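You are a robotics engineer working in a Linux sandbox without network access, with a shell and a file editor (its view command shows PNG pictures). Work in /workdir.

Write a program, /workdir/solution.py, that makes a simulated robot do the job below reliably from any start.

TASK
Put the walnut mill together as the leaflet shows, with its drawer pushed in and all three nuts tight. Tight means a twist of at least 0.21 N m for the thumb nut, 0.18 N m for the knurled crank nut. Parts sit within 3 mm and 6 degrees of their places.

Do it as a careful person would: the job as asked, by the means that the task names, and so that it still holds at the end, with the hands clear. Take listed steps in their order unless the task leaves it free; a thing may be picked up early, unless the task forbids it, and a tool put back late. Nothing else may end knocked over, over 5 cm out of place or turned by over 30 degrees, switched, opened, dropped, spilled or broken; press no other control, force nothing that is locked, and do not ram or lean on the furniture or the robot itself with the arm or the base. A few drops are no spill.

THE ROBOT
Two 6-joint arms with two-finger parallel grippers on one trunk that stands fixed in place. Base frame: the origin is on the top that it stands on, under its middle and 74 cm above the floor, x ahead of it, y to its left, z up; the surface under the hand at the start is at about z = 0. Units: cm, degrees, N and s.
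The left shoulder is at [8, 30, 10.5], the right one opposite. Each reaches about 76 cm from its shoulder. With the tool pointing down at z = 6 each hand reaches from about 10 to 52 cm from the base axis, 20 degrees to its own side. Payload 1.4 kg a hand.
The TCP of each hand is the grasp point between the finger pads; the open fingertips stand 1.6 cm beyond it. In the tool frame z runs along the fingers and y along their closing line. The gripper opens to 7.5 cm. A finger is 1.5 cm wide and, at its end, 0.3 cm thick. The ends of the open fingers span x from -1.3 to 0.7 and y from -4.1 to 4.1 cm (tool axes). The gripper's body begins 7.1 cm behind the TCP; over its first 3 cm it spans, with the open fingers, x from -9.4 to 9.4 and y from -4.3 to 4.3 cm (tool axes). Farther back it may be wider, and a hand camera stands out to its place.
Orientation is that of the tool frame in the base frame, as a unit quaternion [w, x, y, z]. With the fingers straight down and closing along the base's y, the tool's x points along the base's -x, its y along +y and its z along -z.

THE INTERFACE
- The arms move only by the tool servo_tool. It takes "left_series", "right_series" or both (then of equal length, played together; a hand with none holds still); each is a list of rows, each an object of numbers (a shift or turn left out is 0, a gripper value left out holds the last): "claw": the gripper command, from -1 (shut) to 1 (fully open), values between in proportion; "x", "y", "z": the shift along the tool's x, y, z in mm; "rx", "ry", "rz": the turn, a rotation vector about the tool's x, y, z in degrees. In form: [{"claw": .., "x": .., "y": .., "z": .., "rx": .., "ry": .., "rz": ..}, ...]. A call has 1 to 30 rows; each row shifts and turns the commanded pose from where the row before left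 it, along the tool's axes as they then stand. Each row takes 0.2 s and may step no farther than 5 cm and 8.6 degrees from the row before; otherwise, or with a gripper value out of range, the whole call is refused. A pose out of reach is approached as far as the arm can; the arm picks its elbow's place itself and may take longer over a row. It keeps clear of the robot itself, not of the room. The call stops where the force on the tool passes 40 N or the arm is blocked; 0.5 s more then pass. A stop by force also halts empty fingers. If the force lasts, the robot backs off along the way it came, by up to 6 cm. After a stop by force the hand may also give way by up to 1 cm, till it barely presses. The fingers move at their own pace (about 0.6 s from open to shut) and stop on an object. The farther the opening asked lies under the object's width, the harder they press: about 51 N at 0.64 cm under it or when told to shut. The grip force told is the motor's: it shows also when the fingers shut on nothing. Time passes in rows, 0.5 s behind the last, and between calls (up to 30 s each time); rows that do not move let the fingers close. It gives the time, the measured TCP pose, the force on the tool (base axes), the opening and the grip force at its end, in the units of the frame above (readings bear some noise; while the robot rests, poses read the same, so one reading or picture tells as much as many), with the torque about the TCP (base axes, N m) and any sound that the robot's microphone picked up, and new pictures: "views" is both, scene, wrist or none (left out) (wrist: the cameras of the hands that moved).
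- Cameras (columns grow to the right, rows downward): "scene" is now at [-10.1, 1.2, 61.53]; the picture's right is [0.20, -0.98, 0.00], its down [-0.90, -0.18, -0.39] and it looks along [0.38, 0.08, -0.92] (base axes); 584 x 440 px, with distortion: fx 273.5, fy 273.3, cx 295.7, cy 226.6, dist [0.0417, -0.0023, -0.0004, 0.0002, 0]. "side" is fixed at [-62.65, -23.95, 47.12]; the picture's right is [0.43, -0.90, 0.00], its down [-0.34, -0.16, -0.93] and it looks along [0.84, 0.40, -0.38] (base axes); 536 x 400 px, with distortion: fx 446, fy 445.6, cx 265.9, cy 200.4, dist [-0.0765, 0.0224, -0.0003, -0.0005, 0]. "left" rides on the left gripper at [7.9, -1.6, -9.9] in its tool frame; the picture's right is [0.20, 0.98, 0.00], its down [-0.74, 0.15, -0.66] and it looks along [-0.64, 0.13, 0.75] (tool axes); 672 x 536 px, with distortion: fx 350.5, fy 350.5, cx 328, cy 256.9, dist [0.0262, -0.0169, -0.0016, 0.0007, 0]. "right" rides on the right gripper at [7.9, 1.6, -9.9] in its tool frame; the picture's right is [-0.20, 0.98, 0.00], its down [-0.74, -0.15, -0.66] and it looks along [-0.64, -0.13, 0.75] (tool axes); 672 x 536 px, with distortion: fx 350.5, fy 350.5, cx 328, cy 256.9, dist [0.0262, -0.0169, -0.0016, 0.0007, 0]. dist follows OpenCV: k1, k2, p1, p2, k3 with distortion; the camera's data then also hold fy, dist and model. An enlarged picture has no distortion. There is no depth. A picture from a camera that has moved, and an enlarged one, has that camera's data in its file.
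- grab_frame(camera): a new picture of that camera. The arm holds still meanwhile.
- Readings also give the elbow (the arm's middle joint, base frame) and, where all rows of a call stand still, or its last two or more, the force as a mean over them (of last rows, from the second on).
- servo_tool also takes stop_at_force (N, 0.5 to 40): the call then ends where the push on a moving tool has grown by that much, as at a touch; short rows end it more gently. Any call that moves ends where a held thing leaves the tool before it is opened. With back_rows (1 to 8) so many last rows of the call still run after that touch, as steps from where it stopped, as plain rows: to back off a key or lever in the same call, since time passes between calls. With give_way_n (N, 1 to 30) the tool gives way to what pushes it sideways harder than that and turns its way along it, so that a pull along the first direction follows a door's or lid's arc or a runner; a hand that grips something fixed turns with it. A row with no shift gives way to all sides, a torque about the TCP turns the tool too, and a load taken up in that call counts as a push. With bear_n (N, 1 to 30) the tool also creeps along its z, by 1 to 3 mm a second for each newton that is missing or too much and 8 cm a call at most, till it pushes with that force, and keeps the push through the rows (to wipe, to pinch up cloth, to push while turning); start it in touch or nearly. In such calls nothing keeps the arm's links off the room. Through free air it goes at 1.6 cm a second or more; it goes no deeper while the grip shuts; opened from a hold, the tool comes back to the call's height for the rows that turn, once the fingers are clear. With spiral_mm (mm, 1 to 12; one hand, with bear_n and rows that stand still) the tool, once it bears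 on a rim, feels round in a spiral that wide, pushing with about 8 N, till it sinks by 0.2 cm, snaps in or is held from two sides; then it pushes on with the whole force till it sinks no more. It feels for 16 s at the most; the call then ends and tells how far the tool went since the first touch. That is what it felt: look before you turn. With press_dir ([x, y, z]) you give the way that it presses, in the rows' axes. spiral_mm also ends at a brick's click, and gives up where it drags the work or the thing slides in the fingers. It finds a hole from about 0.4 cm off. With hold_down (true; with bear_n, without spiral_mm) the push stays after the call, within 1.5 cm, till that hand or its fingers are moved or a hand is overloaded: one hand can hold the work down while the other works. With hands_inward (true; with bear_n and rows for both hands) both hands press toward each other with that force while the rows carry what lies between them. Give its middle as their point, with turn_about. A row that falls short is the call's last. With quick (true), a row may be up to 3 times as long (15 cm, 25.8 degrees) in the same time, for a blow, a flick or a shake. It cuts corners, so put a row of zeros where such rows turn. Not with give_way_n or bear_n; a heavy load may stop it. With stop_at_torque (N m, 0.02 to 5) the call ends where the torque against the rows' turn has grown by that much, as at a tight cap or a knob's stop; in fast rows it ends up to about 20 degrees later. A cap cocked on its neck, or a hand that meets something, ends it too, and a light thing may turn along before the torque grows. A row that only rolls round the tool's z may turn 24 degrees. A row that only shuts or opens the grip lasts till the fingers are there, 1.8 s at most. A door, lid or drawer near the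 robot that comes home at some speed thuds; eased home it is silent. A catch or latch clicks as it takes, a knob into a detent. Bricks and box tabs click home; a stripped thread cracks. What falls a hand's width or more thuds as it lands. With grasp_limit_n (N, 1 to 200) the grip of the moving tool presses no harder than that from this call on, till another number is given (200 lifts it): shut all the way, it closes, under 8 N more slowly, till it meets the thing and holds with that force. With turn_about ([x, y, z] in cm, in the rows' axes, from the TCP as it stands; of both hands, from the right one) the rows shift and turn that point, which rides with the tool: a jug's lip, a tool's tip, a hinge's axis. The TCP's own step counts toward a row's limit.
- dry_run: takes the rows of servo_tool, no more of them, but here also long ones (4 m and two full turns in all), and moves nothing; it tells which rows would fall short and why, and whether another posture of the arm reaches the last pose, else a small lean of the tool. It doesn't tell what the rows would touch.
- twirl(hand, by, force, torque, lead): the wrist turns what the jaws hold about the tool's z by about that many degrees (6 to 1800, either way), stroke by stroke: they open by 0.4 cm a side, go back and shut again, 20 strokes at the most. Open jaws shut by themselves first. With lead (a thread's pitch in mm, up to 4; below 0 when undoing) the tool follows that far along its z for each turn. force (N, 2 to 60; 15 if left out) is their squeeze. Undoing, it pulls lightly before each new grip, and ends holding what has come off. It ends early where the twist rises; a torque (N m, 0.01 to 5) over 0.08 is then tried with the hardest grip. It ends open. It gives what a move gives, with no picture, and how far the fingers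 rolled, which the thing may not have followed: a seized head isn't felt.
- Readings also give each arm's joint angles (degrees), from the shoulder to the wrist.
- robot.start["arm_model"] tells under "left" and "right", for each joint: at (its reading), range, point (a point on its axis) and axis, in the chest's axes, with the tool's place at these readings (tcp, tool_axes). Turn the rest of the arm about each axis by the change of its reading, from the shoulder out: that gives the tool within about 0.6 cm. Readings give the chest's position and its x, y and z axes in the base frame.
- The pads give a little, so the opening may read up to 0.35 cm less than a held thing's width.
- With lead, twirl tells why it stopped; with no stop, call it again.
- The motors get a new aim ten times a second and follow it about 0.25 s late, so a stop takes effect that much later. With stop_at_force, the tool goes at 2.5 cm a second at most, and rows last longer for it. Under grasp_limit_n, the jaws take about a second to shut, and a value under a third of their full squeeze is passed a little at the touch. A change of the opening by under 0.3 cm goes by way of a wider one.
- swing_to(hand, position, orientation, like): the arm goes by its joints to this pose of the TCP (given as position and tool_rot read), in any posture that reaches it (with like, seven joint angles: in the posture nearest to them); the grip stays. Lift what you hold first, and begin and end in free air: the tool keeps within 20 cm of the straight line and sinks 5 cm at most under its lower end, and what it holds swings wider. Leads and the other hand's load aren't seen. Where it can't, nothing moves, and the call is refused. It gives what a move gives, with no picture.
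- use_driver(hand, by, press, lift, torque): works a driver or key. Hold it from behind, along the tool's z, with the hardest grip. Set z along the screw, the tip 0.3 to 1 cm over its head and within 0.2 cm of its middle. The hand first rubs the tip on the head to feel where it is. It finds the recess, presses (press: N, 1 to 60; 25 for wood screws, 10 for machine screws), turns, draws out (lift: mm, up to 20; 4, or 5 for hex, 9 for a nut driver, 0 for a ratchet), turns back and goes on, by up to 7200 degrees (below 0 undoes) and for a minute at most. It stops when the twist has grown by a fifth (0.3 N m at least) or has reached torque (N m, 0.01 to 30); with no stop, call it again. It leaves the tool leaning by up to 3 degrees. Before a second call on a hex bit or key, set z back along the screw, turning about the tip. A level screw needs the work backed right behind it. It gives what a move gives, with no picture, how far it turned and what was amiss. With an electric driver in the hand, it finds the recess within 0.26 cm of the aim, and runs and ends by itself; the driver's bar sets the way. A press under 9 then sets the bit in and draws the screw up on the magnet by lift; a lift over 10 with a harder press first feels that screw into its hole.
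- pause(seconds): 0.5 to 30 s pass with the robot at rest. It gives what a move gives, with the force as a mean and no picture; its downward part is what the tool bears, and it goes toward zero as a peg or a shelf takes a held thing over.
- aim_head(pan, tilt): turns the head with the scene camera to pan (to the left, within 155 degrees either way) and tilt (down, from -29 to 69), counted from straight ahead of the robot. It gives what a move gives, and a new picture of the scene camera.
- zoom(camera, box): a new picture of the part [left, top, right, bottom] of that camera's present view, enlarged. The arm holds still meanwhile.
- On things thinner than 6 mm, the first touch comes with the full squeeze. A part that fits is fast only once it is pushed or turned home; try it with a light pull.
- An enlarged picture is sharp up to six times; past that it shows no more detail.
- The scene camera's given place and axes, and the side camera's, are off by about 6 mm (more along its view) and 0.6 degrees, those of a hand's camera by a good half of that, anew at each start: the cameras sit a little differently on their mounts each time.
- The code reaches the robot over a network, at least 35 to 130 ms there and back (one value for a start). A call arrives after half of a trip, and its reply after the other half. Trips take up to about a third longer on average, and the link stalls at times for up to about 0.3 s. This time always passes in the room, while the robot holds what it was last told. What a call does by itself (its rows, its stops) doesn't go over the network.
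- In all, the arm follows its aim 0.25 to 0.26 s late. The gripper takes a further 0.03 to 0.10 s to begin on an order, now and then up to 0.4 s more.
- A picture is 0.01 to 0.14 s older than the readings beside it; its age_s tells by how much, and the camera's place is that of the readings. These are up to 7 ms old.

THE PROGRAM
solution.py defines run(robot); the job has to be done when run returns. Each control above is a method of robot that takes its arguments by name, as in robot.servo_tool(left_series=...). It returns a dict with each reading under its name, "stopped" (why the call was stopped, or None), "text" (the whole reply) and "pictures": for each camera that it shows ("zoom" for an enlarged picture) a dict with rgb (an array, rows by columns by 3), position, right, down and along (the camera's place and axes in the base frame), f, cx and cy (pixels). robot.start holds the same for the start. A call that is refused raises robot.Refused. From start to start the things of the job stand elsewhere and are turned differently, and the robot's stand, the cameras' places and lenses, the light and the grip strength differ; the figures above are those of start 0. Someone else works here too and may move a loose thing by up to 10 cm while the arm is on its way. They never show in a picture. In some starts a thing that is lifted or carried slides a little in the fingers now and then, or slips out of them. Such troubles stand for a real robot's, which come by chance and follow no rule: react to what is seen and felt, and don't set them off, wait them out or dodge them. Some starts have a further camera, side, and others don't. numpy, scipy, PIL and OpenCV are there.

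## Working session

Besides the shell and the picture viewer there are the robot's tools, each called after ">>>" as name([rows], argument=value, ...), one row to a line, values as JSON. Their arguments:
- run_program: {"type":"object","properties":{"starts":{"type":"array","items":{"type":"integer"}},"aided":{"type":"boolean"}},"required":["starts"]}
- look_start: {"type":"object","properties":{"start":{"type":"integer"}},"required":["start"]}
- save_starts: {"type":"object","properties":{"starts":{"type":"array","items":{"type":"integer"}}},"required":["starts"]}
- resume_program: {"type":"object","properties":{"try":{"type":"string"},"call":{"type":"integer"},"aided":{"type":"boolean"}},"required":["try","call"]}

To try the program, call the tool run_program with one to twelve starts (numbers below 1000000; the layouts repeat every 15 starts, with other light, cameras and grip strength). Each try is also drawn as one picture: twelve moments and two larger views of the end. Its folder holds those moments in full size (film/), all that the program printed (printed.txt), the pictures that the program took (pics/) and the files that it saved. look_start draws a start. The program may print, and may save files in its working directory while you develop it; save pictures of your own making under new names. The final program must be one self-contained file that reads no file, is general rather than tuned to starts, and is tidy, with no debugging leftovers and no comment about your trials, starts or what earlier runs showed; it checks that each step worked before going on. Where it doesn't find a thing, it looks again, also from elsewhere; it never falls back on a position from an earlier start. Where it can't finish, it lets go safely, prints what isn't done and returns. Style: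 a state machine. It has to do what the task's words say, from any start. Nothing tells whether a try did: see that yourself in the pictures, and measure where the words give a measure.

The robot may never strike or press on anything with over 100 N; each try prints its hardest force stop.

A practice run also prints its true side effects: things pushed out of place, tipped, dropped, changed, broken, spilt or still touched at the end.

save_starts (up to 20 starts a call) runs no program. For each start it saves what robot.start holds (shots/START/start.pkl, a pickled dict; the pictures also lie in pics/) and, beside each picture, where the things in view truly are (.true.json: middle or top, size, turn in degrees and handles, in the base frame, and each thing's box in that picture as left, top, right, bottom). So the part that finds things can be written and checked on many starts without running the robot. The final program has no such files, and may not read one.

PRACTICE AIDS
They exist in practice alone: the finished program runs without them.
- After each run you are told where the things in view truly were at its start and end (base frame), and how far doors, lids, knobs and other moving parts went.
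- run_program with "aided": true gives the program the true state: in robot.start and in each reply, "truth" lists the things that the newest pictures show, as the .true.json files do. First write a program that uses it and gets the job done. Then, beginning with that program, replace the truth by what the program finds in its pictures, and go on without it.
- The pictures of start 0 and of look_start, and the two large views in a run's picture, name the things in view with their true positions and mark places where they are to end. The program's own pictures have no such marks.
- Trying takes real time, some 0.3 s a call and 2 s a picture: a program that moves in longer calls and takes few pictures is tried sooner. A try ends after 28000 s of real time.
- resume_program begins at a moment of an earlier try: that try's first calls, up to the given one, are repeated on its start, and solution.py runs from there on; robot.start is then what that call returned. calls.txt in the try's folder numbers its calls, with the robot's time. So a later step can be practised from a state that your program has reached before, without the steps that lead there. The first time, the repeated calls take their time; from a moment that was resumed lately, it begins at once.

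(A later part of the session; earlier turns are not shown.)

```bash
cd /workdir && cat src/s10_geom.py src/s20_shapes.py src/s25_parts.py
```

```text
import math
from collections import namedtuple
from contextlib import contextmanager, suppress
from functools import cached_property
from itertools import chain, product

import cv2
import numpy as np
from scipy import ndimage
from scipy.optimize import least_squares
from scipy.sparse.csgraph import dijkstra
from scipy.spatial import ConvexHull
from scipy.spatial.distance import cdist
from scipy.spatial.transform import Rotation

# ----------------------------------------------------------------------------
# Geometry. Lengths are in cm, angles in degrees, poses are 4 x 4 matrices.
# ----------------------------------------------------------------------------

UP = np.array([0.0, 0.0, 1.0])
SIDES = ("left", "right")
RANDOM = np.random.default_rng(0)


def vec(*values):
    return np.array(values, float)


def norm(v):
    return float(np.linalg.norm(v))


def unit(v):
    return np.asarray(v, float) / max(norm(v), 1e-12)


def wrap(angle, period=360.0):
    return (angle + period / 2) % period - period / 2


def turn(rotvec):
    """The rotation matrix of a rotation vector."""
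    return cv2.Rodrigues(np.radians(np.asarray(rotvec, float)))[0]


def rotvec_of(rot):
    return Rotation.from_matrix(rot[:3, :3]).as_rotvec(degrees=True)


def pose(rot=None, at=(0, 0, 0)):
    out = np.eye(4)
    if rot is not None:
        out[:3, :3] = rot[:3, :3]
    out[:3, 3] = at
    return out


def shift(x=0.0, y=0.0, z=0.0):
    return pose(None, (x, y, z))


def moved(poses, by):
    """One or many poses, shifted along the base's axes."""
    out = np.array(poses)
    out[..., :3, 3] += by
    return out


def hinge(axis, angle):
    """Poses turned about a coordinate axis by one or many angles."""
    out = np.zeros(np.shape(angle) + (4, 4)) + np.eye(4)
    i, j = (axis + 1) % 3, (axis + 2) % 3
    out[..., i, i] = out[..., j, j] = np.cos(np.radians(angle))
    out[..., j, i] = np.sin(np.radians(angle))
    out[..., i, j] = -out[..., j, i]
    return out


def rot_x(angle):
    return hinge(0, angle)


def rot_y(angle):
    return hinge(1, angle)


def rot_z(angle):
    return hinge(2, angle)


def flat_pose(x, y, yaw=0.0, z=0.0):
    return shift(x, y, z) @ rot_z(yaw)


def twisted(twist):
    """The pose of six numbers: a shift and a rotation vector."""
    return pose(turn(twist[3:]), twist[:3])


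def twist_of(t):
    return vec(*t[:3, 3], *rotvec_of(t))


def twist_map(t):
    """Takes a small twist of a frame to the twist of the pose t that hangs on it."""
    out = np.kron(np.eye(2), t[:3, :3].T)
    out[:3, 3:] = np.radians(t[:3, :3].T @ np.cross(np.eye(3), t[:3, 3]).T)
    return out


def inverse(t):
    return np.linalg.inv(t)


def apply(t, points):
    """Points moved by one pose, or by each of many."""
    turned = np.asarray(points, float) @ np.swapaxes(t[..., :3, :3], -1, -2)
    return turned + (t[:3, 3] if t.ndim == 2 else t[..., None, :3, 3])


def yaw_of(t):
    return math.degrees(math.atan2(t[1, 0] - t[0, 1], t[0, 0] + t[1, 1]))


def bearing(v):
    return math.degrees(math.atan2(v[1], v[0]))


def heading(angle):
    return vec(math.cos(math.radians(angle)), math.sin(math.radians(angle)), 0)


def angle_between(a, b):
    return math.degrees(math.atan2(norm(np.cross(a, b)), float(np.dot(a, b))))


def tilt_of(t):
    return angle_between(t[:3, 2], UP)


def gap(a, b):
    """How far two poses lie apart: distance and angle."""
    return norm(a[:3, 3] - b[:3, 3]), norm(rotvec_of(a[:3, :3].T @ b[:3, :3]))


def blend(a, b, share):
    rot = a[:3, :3] @ turn(share * rotvec_of(a[:3, :3].T @ b[:3, :3]))
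    return pose(rot, a[:3, 3] + share * (b[:3, 3] - a[:3, 3]))


def aligning(a, b):
    """The least rotation that takes the direction a to b."""
    return turn(unit(np.cross(a, b)) * angle_between(a, b))


def turned_about(rot, point):
    return pose(rot, point - rot[:3, :3] @ point)


DOWN = pose(np.diag([-1.0, 1.0, -1.0]))


def tool_pose(at, azimuth, lean=0.0):
    """The tool at a point, its fingers leaning from straight down toward an azimuth."""
    return pose(rot_z(azimuth) @ rot_y(-lean) @ DOWN, at)


# ----------------------------------------------------------------------------
# Kinematics. Joints: swivel, shoulder, elbow, pitch, yaw, roll, counted alike for both arms.
# ----------------------------------------------------------------------------

ROOT = {"left": vec(6, 30, 10.5), "right": vec(6, -30, 10.5)}
SHOULDER_OUT, UPPER_ARM, FOREARM, FOREARM_RISE = 2.0, 26.4, 24.5, 6.0
WRIST, HAND, HAND_OFFSET = 7.4, 16.63, 4.4
JOINT_LOW = {"left": vec(-173, -88, 24, -88, -88, -118), "right": vec(-148, -88, 24, -88, -88, -118)}
JOINT_HIGH = {"left": vec(148, 118, 175, 88, 88, 118), "right": vec(173, 118, 175, 88, 88, 118)}


def links(side, q):
    """For one or many postures, the frames of swivel, upper arm, forearm, wrist, hand root, hand and tool."""
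    q = np.moveaxis(np.asarray(q, float), -1, 0)
    swivel = shift(*ROOT[side]) @ rot_z(q[0])
    upper = swivel @ moved(rot_y(q[1]), (SHOULDER_OUT, 0, 0))
    fore = upper @ moved(rot_y(q[2] - 90), (0, 0, UPPER_ARM))
    wrist = fore @ moved(rot_y(q[3] - 90), (FOREARM, 0, FOREARM_RISE))
    root = wrist @ moved(rot_x(-q[4]), (0, 0, -WRIST))
    hand = root @ rot_z(-q[5])
    tool = hand @ pose(DOWN, (-HAND_OFFSET, 0, -HAND))
    return swivel, upper, fore, wrist, root, hand, tool


def forward(side, q):
    return links(side, q)[-1]


def solve(side, tools):
    """The joint angles for one or many tool poses; where the arm is too short, the elbow is past its end."""
    tools = np.asarray(tools, float)
    x, z = tools[..., :3, 0], tools[..., :3, 2]
    w = tools[..., :3, 3] - HAND_OFFSET * x - HAND * z - ROOT[side]
    swivel = np.arctan2(w[..., 1], w[..., 0])
    c, s = np.cos(swivel), np.sin(swivel)
    z_out, z_side = z[..., 0] * c + z[..., 1] * s, z[..., 1] * c - z[..., 0] * s
    x_out, x_side = x[..., 0] * c + x[..., 1] * s, x[..., 1] * c - x[..., 0] * s
    lean = np.arctan2(z_out, -z[..., 2])
    yaw = -np.arcsin(np.clip(z_side, -1, 1))
    x_ahead = x_out * np.cos(lean) + x[..., 2] * np.sin(lean)
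    x_up = x[..., 2] * np.cos(lean) - x_out * np.sin(lean)
    roll = np.arctan2(x_side * np.cos(yaw) - x_up * np.sin(yaw), -x_ahead)
    out = np.hypot(w[..., 0], w[..., 1]) - WRIST * np.sin(lean) - SHOULDER_OUT
    up = w[..., 2] + WRIST * np.cos(lean)
    fore = math.hypot(FOREARM, FOREARM_RISE)
    bend = np.arccos(np.clip((out ** 2 + up ** 2 - UPPER_ARM ** 2 - fore ** 2) / (2 * UPPER_ARM * fore), -1, 1))
    shoulder = np.arctan2(out, up) - np.arctan2(fore * np.sin(bend), UPPER_ARM + fore * np.cos(bend))
    elbow = bend + math.atan2(FOREARM_RISE, FOREARM)
    pitch = math.pi - lean - shoulder - elbow
    return np.degrees(np.stack([swivel, shoulder, elbow, pitch, yaw, roll], -1))


def joint_room(side, q):
    """How many degrees the joints keep from their ends (negative: out of reach)."""
    return np.minimum(q - JOINT_LOW[side], JOINT_HIGH[side] - q).min(-1)


def within_reach(side, tool):
    """The nearest tool pose that the joints allow; the tool turns rather than leaves its place."""
    q, low, high = solve(side, tool), JOINT_LOW[side], JOINT_HIGH[side]
    if joint_room(side, q) > 0:
        return tool

    def miss(joints):
        return twist_of(inverse(tool) @ forward(side, joints)) * np.repeat((1, 0.1), 3)

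    return forward(side, least_squares(miss, np.clip(q, low + 0.1, high - 0.1), bounds=(low, high), max_nfev=30).x)


def read_tool(reply, side):
    w, x, y, z = reply[side + "_tool_rot"]
    return pose(Rotation.from_quat([x, y, z, w]).as_matrix(), reply[side + "_position"])


def row_between(a, b):
    """The servo row that takes the commanded pose a to b."""
    step = inverse(a) @ b
    return dict(zip(("x", "y", "z", "rx", "ry", "rz"), map(float, (*step[:3, 3] * 10, *rotvec_of(step)))))


def jacobian(side, q):
    """The tool's shift (cm) and turn (degrees), in base axes, for a degree of each joint."""
    *frames, tool = links(side, q)
    axes = np.array([sign * f[:3, k] for f, k, sign in zip(frames, (2, 1, 1, 1, 0, 2), (1, 1, 1, 1, -1, -1))])
    arms = tool[:3, 3] - np.array([f[:3, 3] for f in frames])
    return np.vstack([np.radians(np.cross(axes, arms)).T, axes.T])


# ----------------------------------------------------------------------------
# Solid models: they give the edges to look for, what hides what, and clearances.
# ----------------------------------------------------------------------------

EDGE_STEP = 0.12
ALL_ROUND = np.array([unit(v) for v in product((-1, 0, 1), repeat=3)])


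class Solid:
    """A primitive at a pose within its shape, less the primitives cut out of it."""

    def __init__(self, low, high, at, cuts):
        self.low, self.high = np.asarray(low, float), np.asarray(high, float)
        self.at = np.eye(4) if at is None else at
        self.back = inverse(self.at)
        self.cuts = cuts

    def contains(self, points):
        inside = self.fills(apply(self.back, points))
        for cut in self.cuts:
            inside[inside] = ~cut.contains(points[inside])
        return inside

    def blocks(self, points, eye):
        """Which of the points this solid hides from the eye."""
        local = apply(self.back, points)
        ray = apply(self.back, eye) - local + 1e-9
        a, b = (self.low - local) / ray, (self.high - local) / ray
        enter = np.maximum(np.minimum(a, b).max(1), 0)
        leave = np.minimum(np.maximum(a, b).min(1), 1)
        hit = leave > enter
        if hit.any():
            share = enter[hit, None] + (leave - enter)[hit, None] * np.linspace(0.01, 0.99, 24)
            hit[hit] = self.contains(points[hit, None] + share[..., None] * (eye - points[hit, None])).any(1)
        return hit

    def placed(self, points, tangents):
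        points, tangents = np.vstack([np.zeros((0, 3))] + points), np.vstack([np.zeros((0, 3))] + tangents)
        return apply(self.at, points), tangents @ self.at[:3, :3].T

    def lines(self, pairs):
        points, tangents = [], []
        for a, b in pairs:
            n = max(1, round(norm(b - a) / EDGE_STEP))
            points.append(a + (b - a) * ((np.arange(n) + 0.5) / n)[:, None])
            tangents.append(np.tile(unit(b - a), (n, 1)))
        return self.placed(points, tangents)

    def outline(self, eye):
        return self.lines([])


class Prism(Solid):
    """The convex solid between two polygons whose corners correspond."""

    def __init__(self, first, second, at=None, cuts=()):
        self.first, self.second = np.array(first, float), np.array(second, float)
        self.corners = np.vstack([self.first, self.second])
        self.planes = np.unique(ConvexHull(self.corners).equations.round(6), axis=0)
        super().__init__(self.corners.min(0), self.corners.max(0), at, cuts)

    def fills(self, local):
        return (local @ self.planes[:, :3].T < -self.planes[:, 3]).all(-1)

    def creases(self):
        a, b = self.first, self.second
        return self.lines([*zip(a, b), *zip(a, np.roll(a, 1, 0)), *zip(b, np.roll(b, 1, 0))])


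def box(x, y, z, **more):
    """A box; each extent is a pair of bounds or a half width."""
    (x0, x1), (y0, y1), (z0, z1) = [e if isinstance(e, tuple) else (-e, e) for e in (x, y, z)]
    plan = [(x0, y0), (x1, y0), (x1, y1), (x0, y1)]
    return Prism([(*p, z0) for p in plan], [(*p, z1) for p in plan], **more)


class Lathe(Solid):
    """A solid of revolution about z, from (radius, height) pairs in rising order."""

    def __init__(self, *profile, at=None, cuts=()):
        self.radii, self.heights = np.array(profile, float).T
        self.heights = self.heights + 1e-6 * np.arange(len(profile))
        r = self.radii.max()
        ring = np.array([heading(a) for a in range(0, 360, 20)])
        self.corners = np.vstack([ring * r + UP * z for r, z in profile])
        super().__init__((-r, -r, self.heights[0]), (r, r, self.heights[-1]), at, cuts)

    def fills(self, local):
        return np.hypot(local[..., 0], local[..., 1]) < np.interp(local[..., 2], self.heights, self.radii, 0, 0)

    def creases(self):
        points, tangents = [], []
        for r, z in zip(self.radii, self.heights):
            a = np.linspace(0, 2 * math.pi, max(12, round(2 * math.pi * r / EDGE_STEP)), endpoint=False)
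            points.append(np.stack([r * np.cos(a), r * np.sin(a), z + 0 * a], 1))
            tangents.append(np.stack([-np.sin(a), np.cos(a), 0 * a], 1))
        return self.placed(points, tangents)

    def outline(self, eye):
        eye = apply(self.back, eye)
        pairs = []
        for r0, r1, z0, z1 in zip(self.radii, self.radii[1:], self.heights, self.heights[1:]):
            cosine = (r0 + (r1 - r0) * (eye[2] - z0) / (z1 - z0)) / max(norm(eye[:2]), 1e-6)
            if abs(cosine) < 1 and z1 - z0 > 0.15:
                for sign in (-1, 1):
                    way = heading(bearing(eye) + sign * math.degrees(math.acos(cosine)))
                    pairs.append((way * r0 + UP * z0, way * r1 + UP * z1))
        return self.lines(pairs)


class Shape:
    """A union of solids. Edges within the vague solids are not looked for."""

    def __init__(self, *solids, vague=()):
        self.solids, self.vague = solids, vague
        self.lumps = [apply(s.at, s.corners) for s in solids]
        self.corners = np.vstack(self.lumps)
        self.hull = self.corners[np.unique((self.corners @ ALL_ROUND.T).argmax(0))]
        self.low, self.high = self.corners.min(0), self.corners.max(0)
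        self.middle = (self.low + self.high) / 2
        self.radius = float(np.linalg.norm(self.corners - self.middle, axis=1).max())
        self.cell = min(0.3, self.radius / 20)

    def contains(self, points):
        return np.any([s.contains(points) for s in self.solids], 0)

    def on_surface(self, pieces, creased):
        """Of candidate edge points, those on the surface, with tangents and outward directions."""
        points, tangents = (np.vstack(column) for column in zip(*pieces))
        u = np.cross(tangents, (0.53, 0.31, 0.79))
        u /= np.linalg.norm(u, axis=1, keepdims=True)
        a = np.linspace(0, 2 * math.pi, 36 if creased else 8, endpoint=False)[:, None]
        around = u[:, None] * np.cos(a) + np.cross(tangents, u)[:, None] * np.sin(a)
        inside = self.contains(points[:, None] + 0.015 * around)
        share = inside.mean(1)
        keep = (share > 0.05) & (share < 0.95) & (abs(share - 0.5) > 0.09 if creased else True)
        for solid in self.vague:
            keep &= ~solid.contains(points)
        out = -(around * inside[..., None]).sum(1)[keep]
        return points[keep], tangents[keep], out / (np.linalg.norm(out, axis=1, keepdims=True) + 1e-9)

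    @cached_property
    def creases(self):
        return self.on_surface([p.creases() for s in self.solids for p in (s, *s.cuts)], True)

    def edges(self, eye):
        outline = self.on_surface([s.outline(eye) for s in self.solids], False)
        return [np.vstack(pair) for pair in zip(self.creases, outline)]

    def blocks(self, points, eye):
        ray = points - eye
        share = np.clip(ray @ (self.middle - eye) / (ray ** 2).sum(1), 0, 1)
        open_ = np.flatnonzero(np.linalg.norm(eye + share[:, None] * ray - self.middle, axis=1) < self.radius)
        hidden = np.zeros(len(points), bool)
        for solid in self.solids:
            if len(open_):
                hit = solid.blocks(points[open_], eye)
                hidden[open_[hit]] = True
                open_ = open_[~hit]
        return hidden

    @cached_property
    def field(self):
        """The first grid point, the signed distances on the grid, and points on the skin."""
        half = np.ceil(((self.high - self.low) / 2 + 1.5) / self.cell)
        axes = [m + self.cell * np.arange(-n, n + 1) for m, n in zip(self.middle, half)]
        grid = np.stack(np.meshgrid(*axes, indexing="ij"), -1)
        inside = self.contains(grid)
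        depth = ndimage.distance_transform_edt(inside)
        signed = np.where(inside, 0.5 - depth, ndimage.distance_transform_edt(~inside) - 0.5) * self.cell
        skin = grid[depth == 1]
        skin = skin[np.argsort(-np.linalg.norm(skin - self.middle, axis=1))]
        first = np.unique(np.floor(skin / (self.radius / 3.2)), axis=0, return_index=True)[1]
        return grid[0, 0, 0].copy(), signed.astype(np.float32), skin[first]

    @property
    def skin(self):
        return self.field[2]

    @cached_property
    def core(self):
        """Points strewn through the inside."""
        points = RANDOM.uniform(self.low, self.high, (4000, 3))
        return points[self.contains(points)][:400]

    def distance(self, points):
        origin, signed, _ = self.field
        index = (points - origin) / self.cell
        held = np.clip(index, 0, np.array(signed.shape) - 1)
        near = ndimage.map_coordinates(signed, held.T, order=1)
        return near + 0.8 * self.cell * np.linalg.norm(index - held, axis=1)


class Balls:
    """A rough shape of spheres."""

    def __init__(self, centres, radii):
        self.centres, self.radii = centres, radii

    @property
    def lumps(self):
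        return self.centres[:, None] + self.radii[:, None, None] * ALL_ROUND

    def blocks(self, points, eye):
        offsets = self.centres - eye
        apart = np.linalg.norm(offsets, axis=1) > self.radii + 2
        length = np.linalg.norm(points - eye, axis=1, keepdims=True)
        along = (points - eye) / length @ offsets[apart].T
        aside = (offsets[apart] ** 2).sum(1) - along ** 2
        return ((aside < self.radii[apart] ** 2) & (along > 0) & (along < length)).any(1)

    def distance(self, points):
        return (cdist(points, self.centres) - self.radii).min(1)


# ----------------------------------------------------------------------------
# The mill's parts. Each has its origin on its axis, at its lower end; the front is toward -y.
# ----------------------------------------------------------------------------

POSTS = (5.38, -5.38)


def rod(radius, low, high, **more):
    return Lathe((radius, low), (radius, high), **more)


def nut_shape(radius, bore):
    collar = 0.62 * radius
    return Shape(Lathe((collar, 0), (collar, 0.5), (radius, 0.5), (radius, 1.4), cuts=[rod(bore, 0, 1.4)]))


BASE = Shape(
    box(7.47, (-11.48, 6.36), (0, 1.52)),
    box(6.21, 6.03, (1.52, 9.3), cuts=[box(4.6, (-7, 5), (1.5, 6.0)), rod(2.1, 5, 9.4)]),
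    box(6.86, 6.43, (9.3, 9.8), cuts=[rod(2.0, 9.3, 9.8)]),
    rod(3.5, 9.8, 10.6, cuts=[rod(2.69, 9.8, 10.6), box(0.47, 4, (9.8, 10.601))]),
    rod(0.88, 6.2, 7.8, cuts=[rod(0.45, 6.6, 7.8)]),
    *[Lathe((0.4, 9.8), (0.4, 18.7), (0.3, 18.85), at=shift(x)) for x in POSTS])
DRAWER = Shape(
    box(4.4, (-3.8, 6.65), (0, 3.95), cuts=[box(4.05, (-3.45, 6.3), (0.3, 3.95))]),
    box(5.2, (-4.6, -3.8), (0, 4.5)),
    Lathe((0.9, -6.65), (0.9, -5.75), (0.4, -5.75), (0.4, -4.6), at=shift(z=2.4) @ rot_x(-90)))
RING = Shape(
    rod(2.6, 0, 2, cuts=[rod(1.85, 0, 2)]),
    *[box(0.39, reach, (0, 0.8)) for reach in ((2.5, 3.3), (-3.3, -2.5))])
SPINDLE = Shape(
    Lathe((0.4, 0), (0.4, 3.1), (1.65, 3.1), (0.85, 5.5), (0.6, 5.5), (0.6, 12.6)),
    box(0.4, 0.4, (12.6, 13.3)),
    rod(0.3, 13.3, 14.9))
HOPPER = Shape(Lathe((3.3, 0), (3.3, 1.2), (3.1, 1.2), (4.3, 4.2), (4.3, 5.4),
                     cuts=[Lathe((2.68, 0), (2.68, 1.2), (4.0, 4.2), (4.0, 5.4))]))
BRIDGE = Shape(box(6.8, 1.5, (0, 1), cuts=[rod(0.96, 0, 1), *[rod(0.48, 0, 1, at=shift(x)) for x in POSTS]]))
BUSHING = Shape(Lathe((0.87, 0), (0.87, 1), (1.3, 1), (1.3, 2.1), cuts=[rod(0.65, 0, 2.1)]))
CRANK = Shape(
    rod(1.3, 0, 0.8, cuts=[box(0.48, 0.48, (0, 0.8))]),
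    box((0.9, 9.3), 0.82, (0, 0.7)),
    Lathe((0.6, 0.7), (1.26, 2.15), (1.26, 3.75), (0.8, 4.4), at=shift(8.25)))
THUMB_NUT = nut_shape(1.48, 0.48)
CRANK_NUT = nut_shape(1.27, 0.385)
BLOCK = Shape(box(3.5, 3.5, (0, 3), cuts=[rod(0.48, 0, 3)]))
LEAFLET = Shape(Prism(*[[(x, 0, 0), (x, 15.1, 26.5), (x, 19, 0)] for x in (-21, 21)]), vague=[box(22, (15.3, 20), 27)])
```

```bash
cd /workdir && cat src/s40_arm.py src/s47_steps.py; cat ed.py; cat tw.py; cat l.sh
```

```text
# ----------------------------------------------------------------------------
# The robot: its cameras, and its arms with their rough shapes.
# ----------------------------------------------------------------------------

FULL_OPENING, LONGEST_ROW, MOST_SAG = 7.5, vec(4.95, 8.55), vec(1.6, 3.5)
JOINT_STIFFNESS = vec(140, 140, 140, 17.5, 17.5, 17.5)  # N cm for each degree
PAD = vec(-0.25, 0, 1.05)
# A finger's sections: z, its x at the straight and the sloping edge, its y at the inner and the outer face.
FINGER_SECTIONS = np.array([(-6.3, 0.43, -7.5, 0.43, 2.97), (-0.96, 0.46, -3.09, 0.07, 0.75), (1.6, 0.46, -0.7, 0, 0.28)])


def finger_shape(sign):
    rims = [[(x0, sign * y0, z), (x1, sign * y0, z), (x1, sign * y1, z), (x0, sign * y1, z)]
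            for z, x0, x1, y0, y1 in FINGER_SECTIONS]
    return Shape(Prism(*rims[:2]), Prism(*rims[1:]), vague=[box(9, 9, (-9, -4.6)), box((-9, -4.5), 9, 9)])


def finger_balls():
    """Points on both shut fingers, each with the room it should keep: x, y, z, radius, side."""
    out = []
    for z, count in ((1.6, 3), (0.9, 3), (0.1, 4), (-0.96, 4), (-2.1, 5), (-3.4, 5), (-4.8, 5), (-6.3, 5)):
        x0, x1, y0, y1 = (np.interp(z, FINGER_SECTIONS[:, 0], column) for column in FINGER_SECTIONS.T[1:])
        out += [(x, sign * y, z, 0.09 * (1.6 - z) + 0.09 * max(-1 - z, 0), sign)
                for x in np.linspace(x0, x1, count) for y in (y0, y1) for sign in (1, -1)]
    return np.array(out)


def ball_rows(*rows):
    """Spheres in rows of (link, first centre, last centre, radius, count): x, y, z, radius, link."""
    return np.array([(*centre, radius, link) for link, first, last, radius, count in rows
                     for centre in np.linspace(first, last, count)])


def arm_balls(side):
    lens = vec(8.6, -1.7 if side == "left" else 1.7, -10.8)
    return ball_rows(
        (0, (0, 0, -7.5), (1.5, 0, 0.5), 4.9, 3), (1, (0, 0, 5), (0, 0, 18), 3.9, 5),
        (1, (0, 0, 22), (0, 0, 26.4), 5.2, 2), (2, (0.5, 0, 5), (5, 0, 5.5), 5.4, 2), (2, (10, 0, 6), (19, 0, 6), 3.3, 4),
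        (3, (0, 0, 0), (0, 0, 0), 4.6, 1), (3, (3, 0, -3.5), (6.5, 0, -7.4), 3.7, 3), (4, (0, 0, 0), (3, 0, 0), 3.5, 2),
        (5, (0, 0, -2), (0, 0, -6), 3.4, 3),
        *[(6, (x, -4.2, -8.2), (x, 4.2, -8.2), 1.6, 5) for x in (-8.3, -5.6, -2.9, -0.2)],
        (6, (-0.5, 0, -11), lens - (2.5, 0, 0), 1.2, 4), (6, lens, lens, 2.2, 1))


FINGERS = {sign: finger_shape(sign) for sign in (1, -1)}
FINGER_BALLS = finger_balls()
ARM_BALLS = {side: arm_balls(side) for side in SIDES}
POLE_ENDS, POLE_RADIUS = (vec(0, 0, 11), vec(-17, 0, 53)), 2.3
POLE_BALLS = ball_rows((0, UP, 4 * UP, 5.6, 2), (0, 8.5 * UP, 8.5 * UP, 4.2, 1), (0, *POLE_ENDS, POLE_RADIUS, 17))
MOUNTS = Shape(*[box(3.8, 10.2, (0, 0.5), at=shift(*root[:2])) for root in ROOT.values()],
               *[rod(4.0, 0, 14, at=shift(*root[:2])) for root in ROOT.values()])
MOUNT_ROOM = (4.1, 10.1, 7.1)  # Nothing fits over an arm's mounting plate up to this height.


def ball_centres(side, q):
    """The arm's spheres in one or many postures."""
    balls = ARM_BALLS[side]
    return np.concatenate([apply(frame, balls[balls[:, 4] == k, :3]) for k, frame in enumerate(links(side, q))], -2)


def camera_pose(shot):
    u, _, v = np.linalg.svd(np.array([shot["right"], shot["down"], shot["along"]], float).T)
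    return pose(u @ v, shot["position"])


class Camera(Frame):
    def __init__(self, robot, name, mount, local):
        super().__init__(mount, local)
        self.robot, self.name = robot, name
        self.view = self.develop(robot.start["pictures"][name])

    def develop(self, shot):
        rgb, centre = np.asarray(shot["rgb"]), (shot["cx"], shot["cy"])
        if "dist" not in shot:
            return Picture(rgb, shot["f"], centre, self)
        lens, ideal = (np.array([[shot["f"], 0, centre[0]], [0, f, centre[1]], [0, 0, 1]]) for f in (shot["fy"], shot["f"]))
        rgb, filled = (cv2.undistort(image, lens, np.array(shot["dist"], float), None, ideal)
                       for image in (rgb, np.full(rgb.shape[:2], 255, np.uint8)))
        picture = Picture(rgb, shot["f"], centre, self)
        picture.masked = cv2.dilate((filled < 255).astype(np.uint8), np.ones((9, 9), np.uint8))
        return picture

    def whole(self):
        return self.develop(self.robot.grab_frame(camera=self.name)["pictures"][self.name])

    def enlarged(self, low, high):
        part = [int(v) for v in (*np.maximum(low, 0), *np.minimum(high, self.view.size))]
        return self.develop(self.robot.zoom(camera=self.name, box=part)["pictures"]["zoom"])

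    def panorama(self):
        """The whole view at three times its size, pieced together from enlarged pictures."""
        whole = self.whole()
        out = Picture(cv2.resize(whole.rgb, None, fx=3, fy=3), 3 * whole.focal, 3 * whole.centre + 1, self)
        out.masked = cv2.resize(whole.masked, None, fx=3, fy=3)
        for cell in np.array(list(product(range(3), repeat=2))):
            tile = self.enlarged(whole.size * cell / 3 - 3, whole.size * (cell + 1) / 3 + 3)
            scale = out.focal / tile.focal
            warp = np.c_[scale * np.eye(2), out.centre - scale * tile.centre]
            rgb = cv2.warpAffine(tile.rgb, warp, out.size, flags=cv2.INTER_CUBIC, borderMode=cv2.BORDER_REPLICATE)
            inside = cv2.warpAffine(1 - tile.masked, warp, out.size, flags=cv2.INTER_NEAREST) > 0
            gain = np.median((out.rgb[inside] + 1.0) / (rgb[inside] + 1.0), 0)
            out.rgb[inside], out.masked[inside] = np.minimum(rgb[inside] * gain, 255), 0
        return out

    def close_up(self, point, radius):
        """An enlarged picture of a ball around a point, or the whole view if that is as good."""
        pixel, depth = self.view.project(point)
        size = self.view.size
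        half = size * max(radius * self.view.focal / depth / size[1], 1 / 12)
        if half[0] > 0.42 * size[0]:
            return self.whole()
        middle = np.clip(pixel, half, size - half)
        return self.enlarged(middle - half, middle + half)


class Arm:
    """One arm. Its poses are true ones, but for told, the motors' last order, and aim, the reading that it should give."""

    def __init__(self, robot, side, base):
        self.robot, self.side = robot, side
        self.aim = self.told = read_tool(robot.start, side)
        self.hand = Hand(side, base, self.aim)
        self.camera = Camera(robot, side, self.hand, inverse(self.aim) @ camera_pose(robot.start["pictures"][side]))
        self.camera.loosen((0.2, 0.2, 0.4), 0.25)
        self.fingers = {sign: Body(shape, self.hand) for sign, shape in FINGERS.items()}
        self.bulk = Body(None, base)
        self.held = None
        self.note(robot.start)

    def note(self, reply):
        self.reply = reply
        self.hand.read(read_tool(reply, self.side))
        self.width = reply[self.side + "_gripper_width"]
        for sign, finger in self.fingers.items():
            finger.local = shift(y=sign * self.width / 2)
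        self.bulk.shape = Balls(ball_centres(self.side, self.posture), ARM_BALLS[self.side][:, 3])

    @property
    def posture(self):
        return solve(self.side, self.hand.world)

    @property
    def pad(self):
        return apply(self.hand.world, PAD)

    @property
    def gripping(self):
        """Whether fingers that were told to shut have something between them."""
        return self.width > 0.1

    @property
    def lag(self):
        """How far the pads stay off their aim; contact shows in it, as the joints are soft."""
        return apply(self.hand.reading, PAD) - apply(self.aim, PAD)

    @property
    def twist(self):
        """The torque against a clockwise turn about the vertical through the pads, with the joints' friction in it."""
        lever = (self.hand.place - self.pad) / 100
        return (self.reply[self.side + "_torque"] + np.cross(lever, self.reply[self.side + "_ft_force"]))[2]

    def order_for(self, aim):
        return within_reach(self.side, pose(aim @ inverse(self.aim) @ self.told, (aim + self.told - self.aim)[:3, 3]))

    def pushing(self, tool, point, force):
        """The pose to aim for so that the soft joints, held at a tool pose, put a force on a point."""
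        q = solve(self.side, tool)
        wrench = np.r_[np.degrees(force), np.cross(point - tool[:3, 3], force)]
        return forward(self.side, q + wrench @ jacobian(self.side, q) / JOINT_STIFFNESS)

    def send(self, aims, openings=(), **options):
        """Goes to each aim in turn, with the opening of the same number. Tells whether it went through."""
        orders, rows = [self.told, *map(self.order_for, aims)], []
        longest = LONGEST_ROW * (3 if options.get("quick") else 1)
        for a, b, opening in zip(orders, orders[1:], [*openings, *[None] * len(aims)]):
            count = 1 + int(max(gap(a, b) / longest))
            rows += [row_between(blend(a, b, k / count), blend(a, b, (k + 1) / count)) for k in range(count)]
            if opening is not None:
                rows[-1]["claw"] = float(np.clip(2 * opening / FULL_OPENING - 1, -1, 1))
        for first in range(0, len(rows), 30):
            self.note(self.robot.servo_tool(**{self.side + "_series": rows[first:first + 30]}, **options))
            if self.reply["stopped"] or "short" in self.reply["text"]:
                self.take_up_order()
                return False
        self.aim, self.told = aims[-1], orders[-1]
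        return True

    def take_up_order(self):
        """After a call that ended early, the motors' order is unknown: orders the pose at which the arm stands."""
        self.aim = self.told = within_reach(self.side, self.hand.reading)
        x, y, z, w = Rotation.from_matrix(self.told[:3, :3]).as_quat().tolist()
        with suppress(self.robot.Refused):
            self.note(self.robot.swing_to(hand=self.side, position=self.told[:3, 3].tolist(), orientation=[w, x, y, z],
                                          like=list(self.reply[self.side + "_joint angles"])))

    def allow_for_sag(self):
        """Puts the lag down to weight and friction, as far as these can go, so that later orders make up for it."""
        self.aim = blend(self.told, self.hand.reading, 1 / max(1, *gap(self.told, self.hand.reading) / MOST_SAG))

    def aims_along(self, poses, step=4.0):
        aims = [self.aim]
        for goal in map(self.hand.reading_for, poses):
            start = aims[-1]
            distance, angle = gap(start, goal)
            count = max(1, math.ceil(max(distance / step, angle / 8.0)))
            aims += [blend(start, goal, (k + 1) / count) for k in range(count)]
        return aims[1:]

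    def press(self, *poses, step=0.25, **options):
        """Moves through poses where the hand or its load may touch something."""
        return self.send(self.aims_along(poses, step), **options)

    def move(self, *poses, step=1.5, within=1.1, **options):
        """Moves through poses in free air and eases out. Tells whether it arrived."""
        aims = self.aims_along(poses, step)
        before = aims[-2] if len(aims) > 1 else self.aim
        if gap(before, aims[-1])[0] > 0.4:
            aims[-1:-1] = [blend(before, aims[-1], share) for share in (0.6, 0.9)]
        arrived, most = self.send(aims, **options), within + 0.8 * bool(self.held)
        if arrived and norm(self.lag) > 0.5 * most:
            self.send([self.aim] * 3)
        if not arrived or norm(self.lag) > most:
            return False
        self.allow_for_sag()
        return True

    def relax(self, opening=None):
        """Stops pushing, then sets the fingers."""
        self.send([blend(self.aim, self.hand.reading, share) for share in (1 / 3, 2 / 3, 1, 1)], [None] * 3 + [opening])

    def open(self, opening):
        self.send([self.aim], [opening])

    def shut(self, force=200):
        self.send([self.aim] * 2, [0.0], grasp_limit_n=force)


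# ----------------------------------------------------------------------------
# The leaflet's steps.
# ----------------------------------------------------------------------------


# Where a close fit begins: its distance from the seat, its play, the part that guides it, and the free way before it.
Gate = namedtuple("Gate", "start play guide lead", defaults=("base", 0.35))

# Tilts, for each cm of height, that ease an arm's reach over the mill.
SWAYS = [np.zeros(3)] + [2.7 * heading(angle) for angle in range(0, 360, 90)]


class Step:
    """A part goes to a seat on a holder, through some gates.

    mouth: how much of the fit a picture should show.
    way: from where it comes, in the mill's axes.
    short: how far from the seat the hand lets go; it is pushed or screwed from there.
    twist: what makes a nut tight; with none it is only run down.
    wiggle: how far it is turned to and fro where it does not go in.
    droop: how far it tips under its own weight until a nut holds it.
    """

    def __init__(self, verb, name, seat, mouth, *gates, holder="base", way=UP, short=0.0, twist=0.0, wiggle=1.5, droop=0.0):
        self.task, self.screwed = f"{verb} the {name}", name.endswith("nut")
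        self.name, self.holder, self.seat, self.mouth, self.gates = name, holder, seat, mouth, gates
        self.way, self.short, self.twist, self.wiggle = way, short, twist, wiggle
        self.hover, self.within = gates[0].start + 1.3, 0.14 if short else 0.6
        self.droop = shift(z=0.015 * droop) @ rot_y(droop)

    def offset(self, mill, distance, sway):
        """The move from the seat to a point of the way, tilted by a sway before the narrow gates.

        A level way runs just above its floor, and begins higher still.
        """
        free = np.clip(distance - max(gate.start for gate in self.gates if gate.play <= 0.2), 0, 4.5)
        rise = (1 - self.way[2]) * (0.27 if distance <= self.hover else 2.8)
        tilt = turned_about(turn(mill[:3, :3] @ sway * free), apply(mill, self.seat[:3, 3]))
        return moved(tilt, mill[:3, :3] @ self.way * distance + UP * rise)

    def moves(self, mill, sway):
        """The moves that the part must be free to make from its seat."""
        distances = np.linspace(self.short, self.hover, 3 + int((self.hover - self.short) / 5))
        return [self.offset(mill, distance, sway) for distance in (*distances, self.hover + 1.2)]

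    def holds(self, off, most):
        """Whether a pose, seen from the seat, is straight and on the way no farther out than so much."""
        out = off[:3, 3] @ self.way
        aside = norm(off[:3, 3] - out * self.way)
        return (-0.3 < out < most + self.droop[2, 3] and aside < 0.6 + 0.04 * self.short
                and tilt_of(off) < 6 + 4 * self.screwed + 1.2 * tilt_of(self.droop))


def drawer_step(verb):
    return Step(verb, "drawer", shift(0, -2.23, 1.52), 9.0, Gate(10.45, 0.2), way=vec(0, -1, 0), short=6.5)


def thumb_nut_step(verb, post, twist):
    return Step(verb, "thumb nut", shift(POSTS[post], 0, 17.0), 2.8, Gate(1.8, 0.08), short=0.75, twist=twist)


CRANK_STEP = Step("fit", "crank", shift(z=12.6), 6.0, Gate(2.3, 0.13, "spindle"), Gate(0.7, 0.08, "spindle"),
                  holder="spindle", wiggle=7.0, droop=14.0)
# One thumb nut alone would tip the bridge, so the first is tightened only once the second is down.
STEPS = (
    drawer_step("push in"),
    Step("fit", "burr ring", shift(z=9.8), 4.5, Gate(0.8, 0.08), wiggle=3.0),
    Step("fit", "spindle", shift(z=6.6), 8.0, Gate(5.2, 1.0), Gate(2.0, 0.15, "burr ring"), Gate(1.2, 0.06)),
    Step("fit", "hopper", shift(z=10.6), 6.0, Gate(10.9, 0.6), Gate(1.2, 0.08, "burr ring")),
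    Step("fit", "bridge", shift(z=16.0), 7.0, Gate(5.5, 0.5, "spindle"), Gate(3.9, 0.25, "spindle"),
         Gate(3.25, 0.3, "spindle"), Gate(2.9, 0.08, lead=0.1), Gate(0.68, 0.06)),
    Step("fit", "bushing", shift(z=16.0), 3.0, Gate(5.5, 0.25, "spindle"), Gate(3.9, 0.1, "spindle"),
         Gate(3.2, 0.08, "spindle"), Gate(1.0, 0.08, "bridge")),
    thumb_nut_step("run down", 0, 0.0),
    thumb_nut_step("screw on", 1, 0.21),
    thumb_nut_step("tighten", 0, 0.21),
    CRANK_STEP,
    Step("screw on", "crank nut", shift(z=20.0), 2.8, Gate(1.5, 0.08, "spindle"), short=0.6, twist=0.18),
    drawer_step("check"))
def sub(f,*pairs):
    f='/workdir/'+(f if '.' in f else 'src/'+f+'.py'); s=open(f).read()
    for a,b in zip(pairs[::2],pairs[1::2]):
        assert s.count(a)==1,(f,s.count(a),a[:80])
        s=s.replace(a,b)
    open(f,'w').write(s)
def between(f,a,b,new):
    """replace from a up to (not including) b; b None = end"""
    f='/workdir/'+(f if '.' in f else 'src/'+f+'.py'); s=open(f).read(); assert s.count(a)==1,(f,s.count(a),a)
    i=s.index(a); j=len(s) if b is None else s.index(b,i+1)
    open(f,'w').write(s[:i]+new+s[j:])
import sys,re,glob
for d in sorted(glob.glob('/workdir/runs/%03d_*'%int(sys.argv[1]))):
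    if len(sys.argv)>2 and not d.endswith('start'+sys.argv[2]): continue
    o=d[14:]
    for l in open(d+'/trace.txt'):
        m=re.search(r'Tz (\S+)',l)
        if 'STATE screw' in l: o+='\n %s %s:'%(l.split()[0],l.split()[3]); k=0
        elif 'press<tighten' in l: o+=' T%d'%round(100*float(m[1]))
        elif 'run_down<screw' in l: o+=' %d'%round(100*float(m[1]))
        elif 'shut<regrip' in l and 'T' in o[-4:]: o+=' |'
        elif 'torque grew' in l: o+=' !'
    print(o)
#!/bin/bash
W=400 ./tr.sh "$@" | sed -E 's/ F \[[^]]*\] Tz [-.0-9]+//; s/ cpu=[0-9]+//; s/dhand \[[^]]*\] //' | cut -c1-${W:-170}
```

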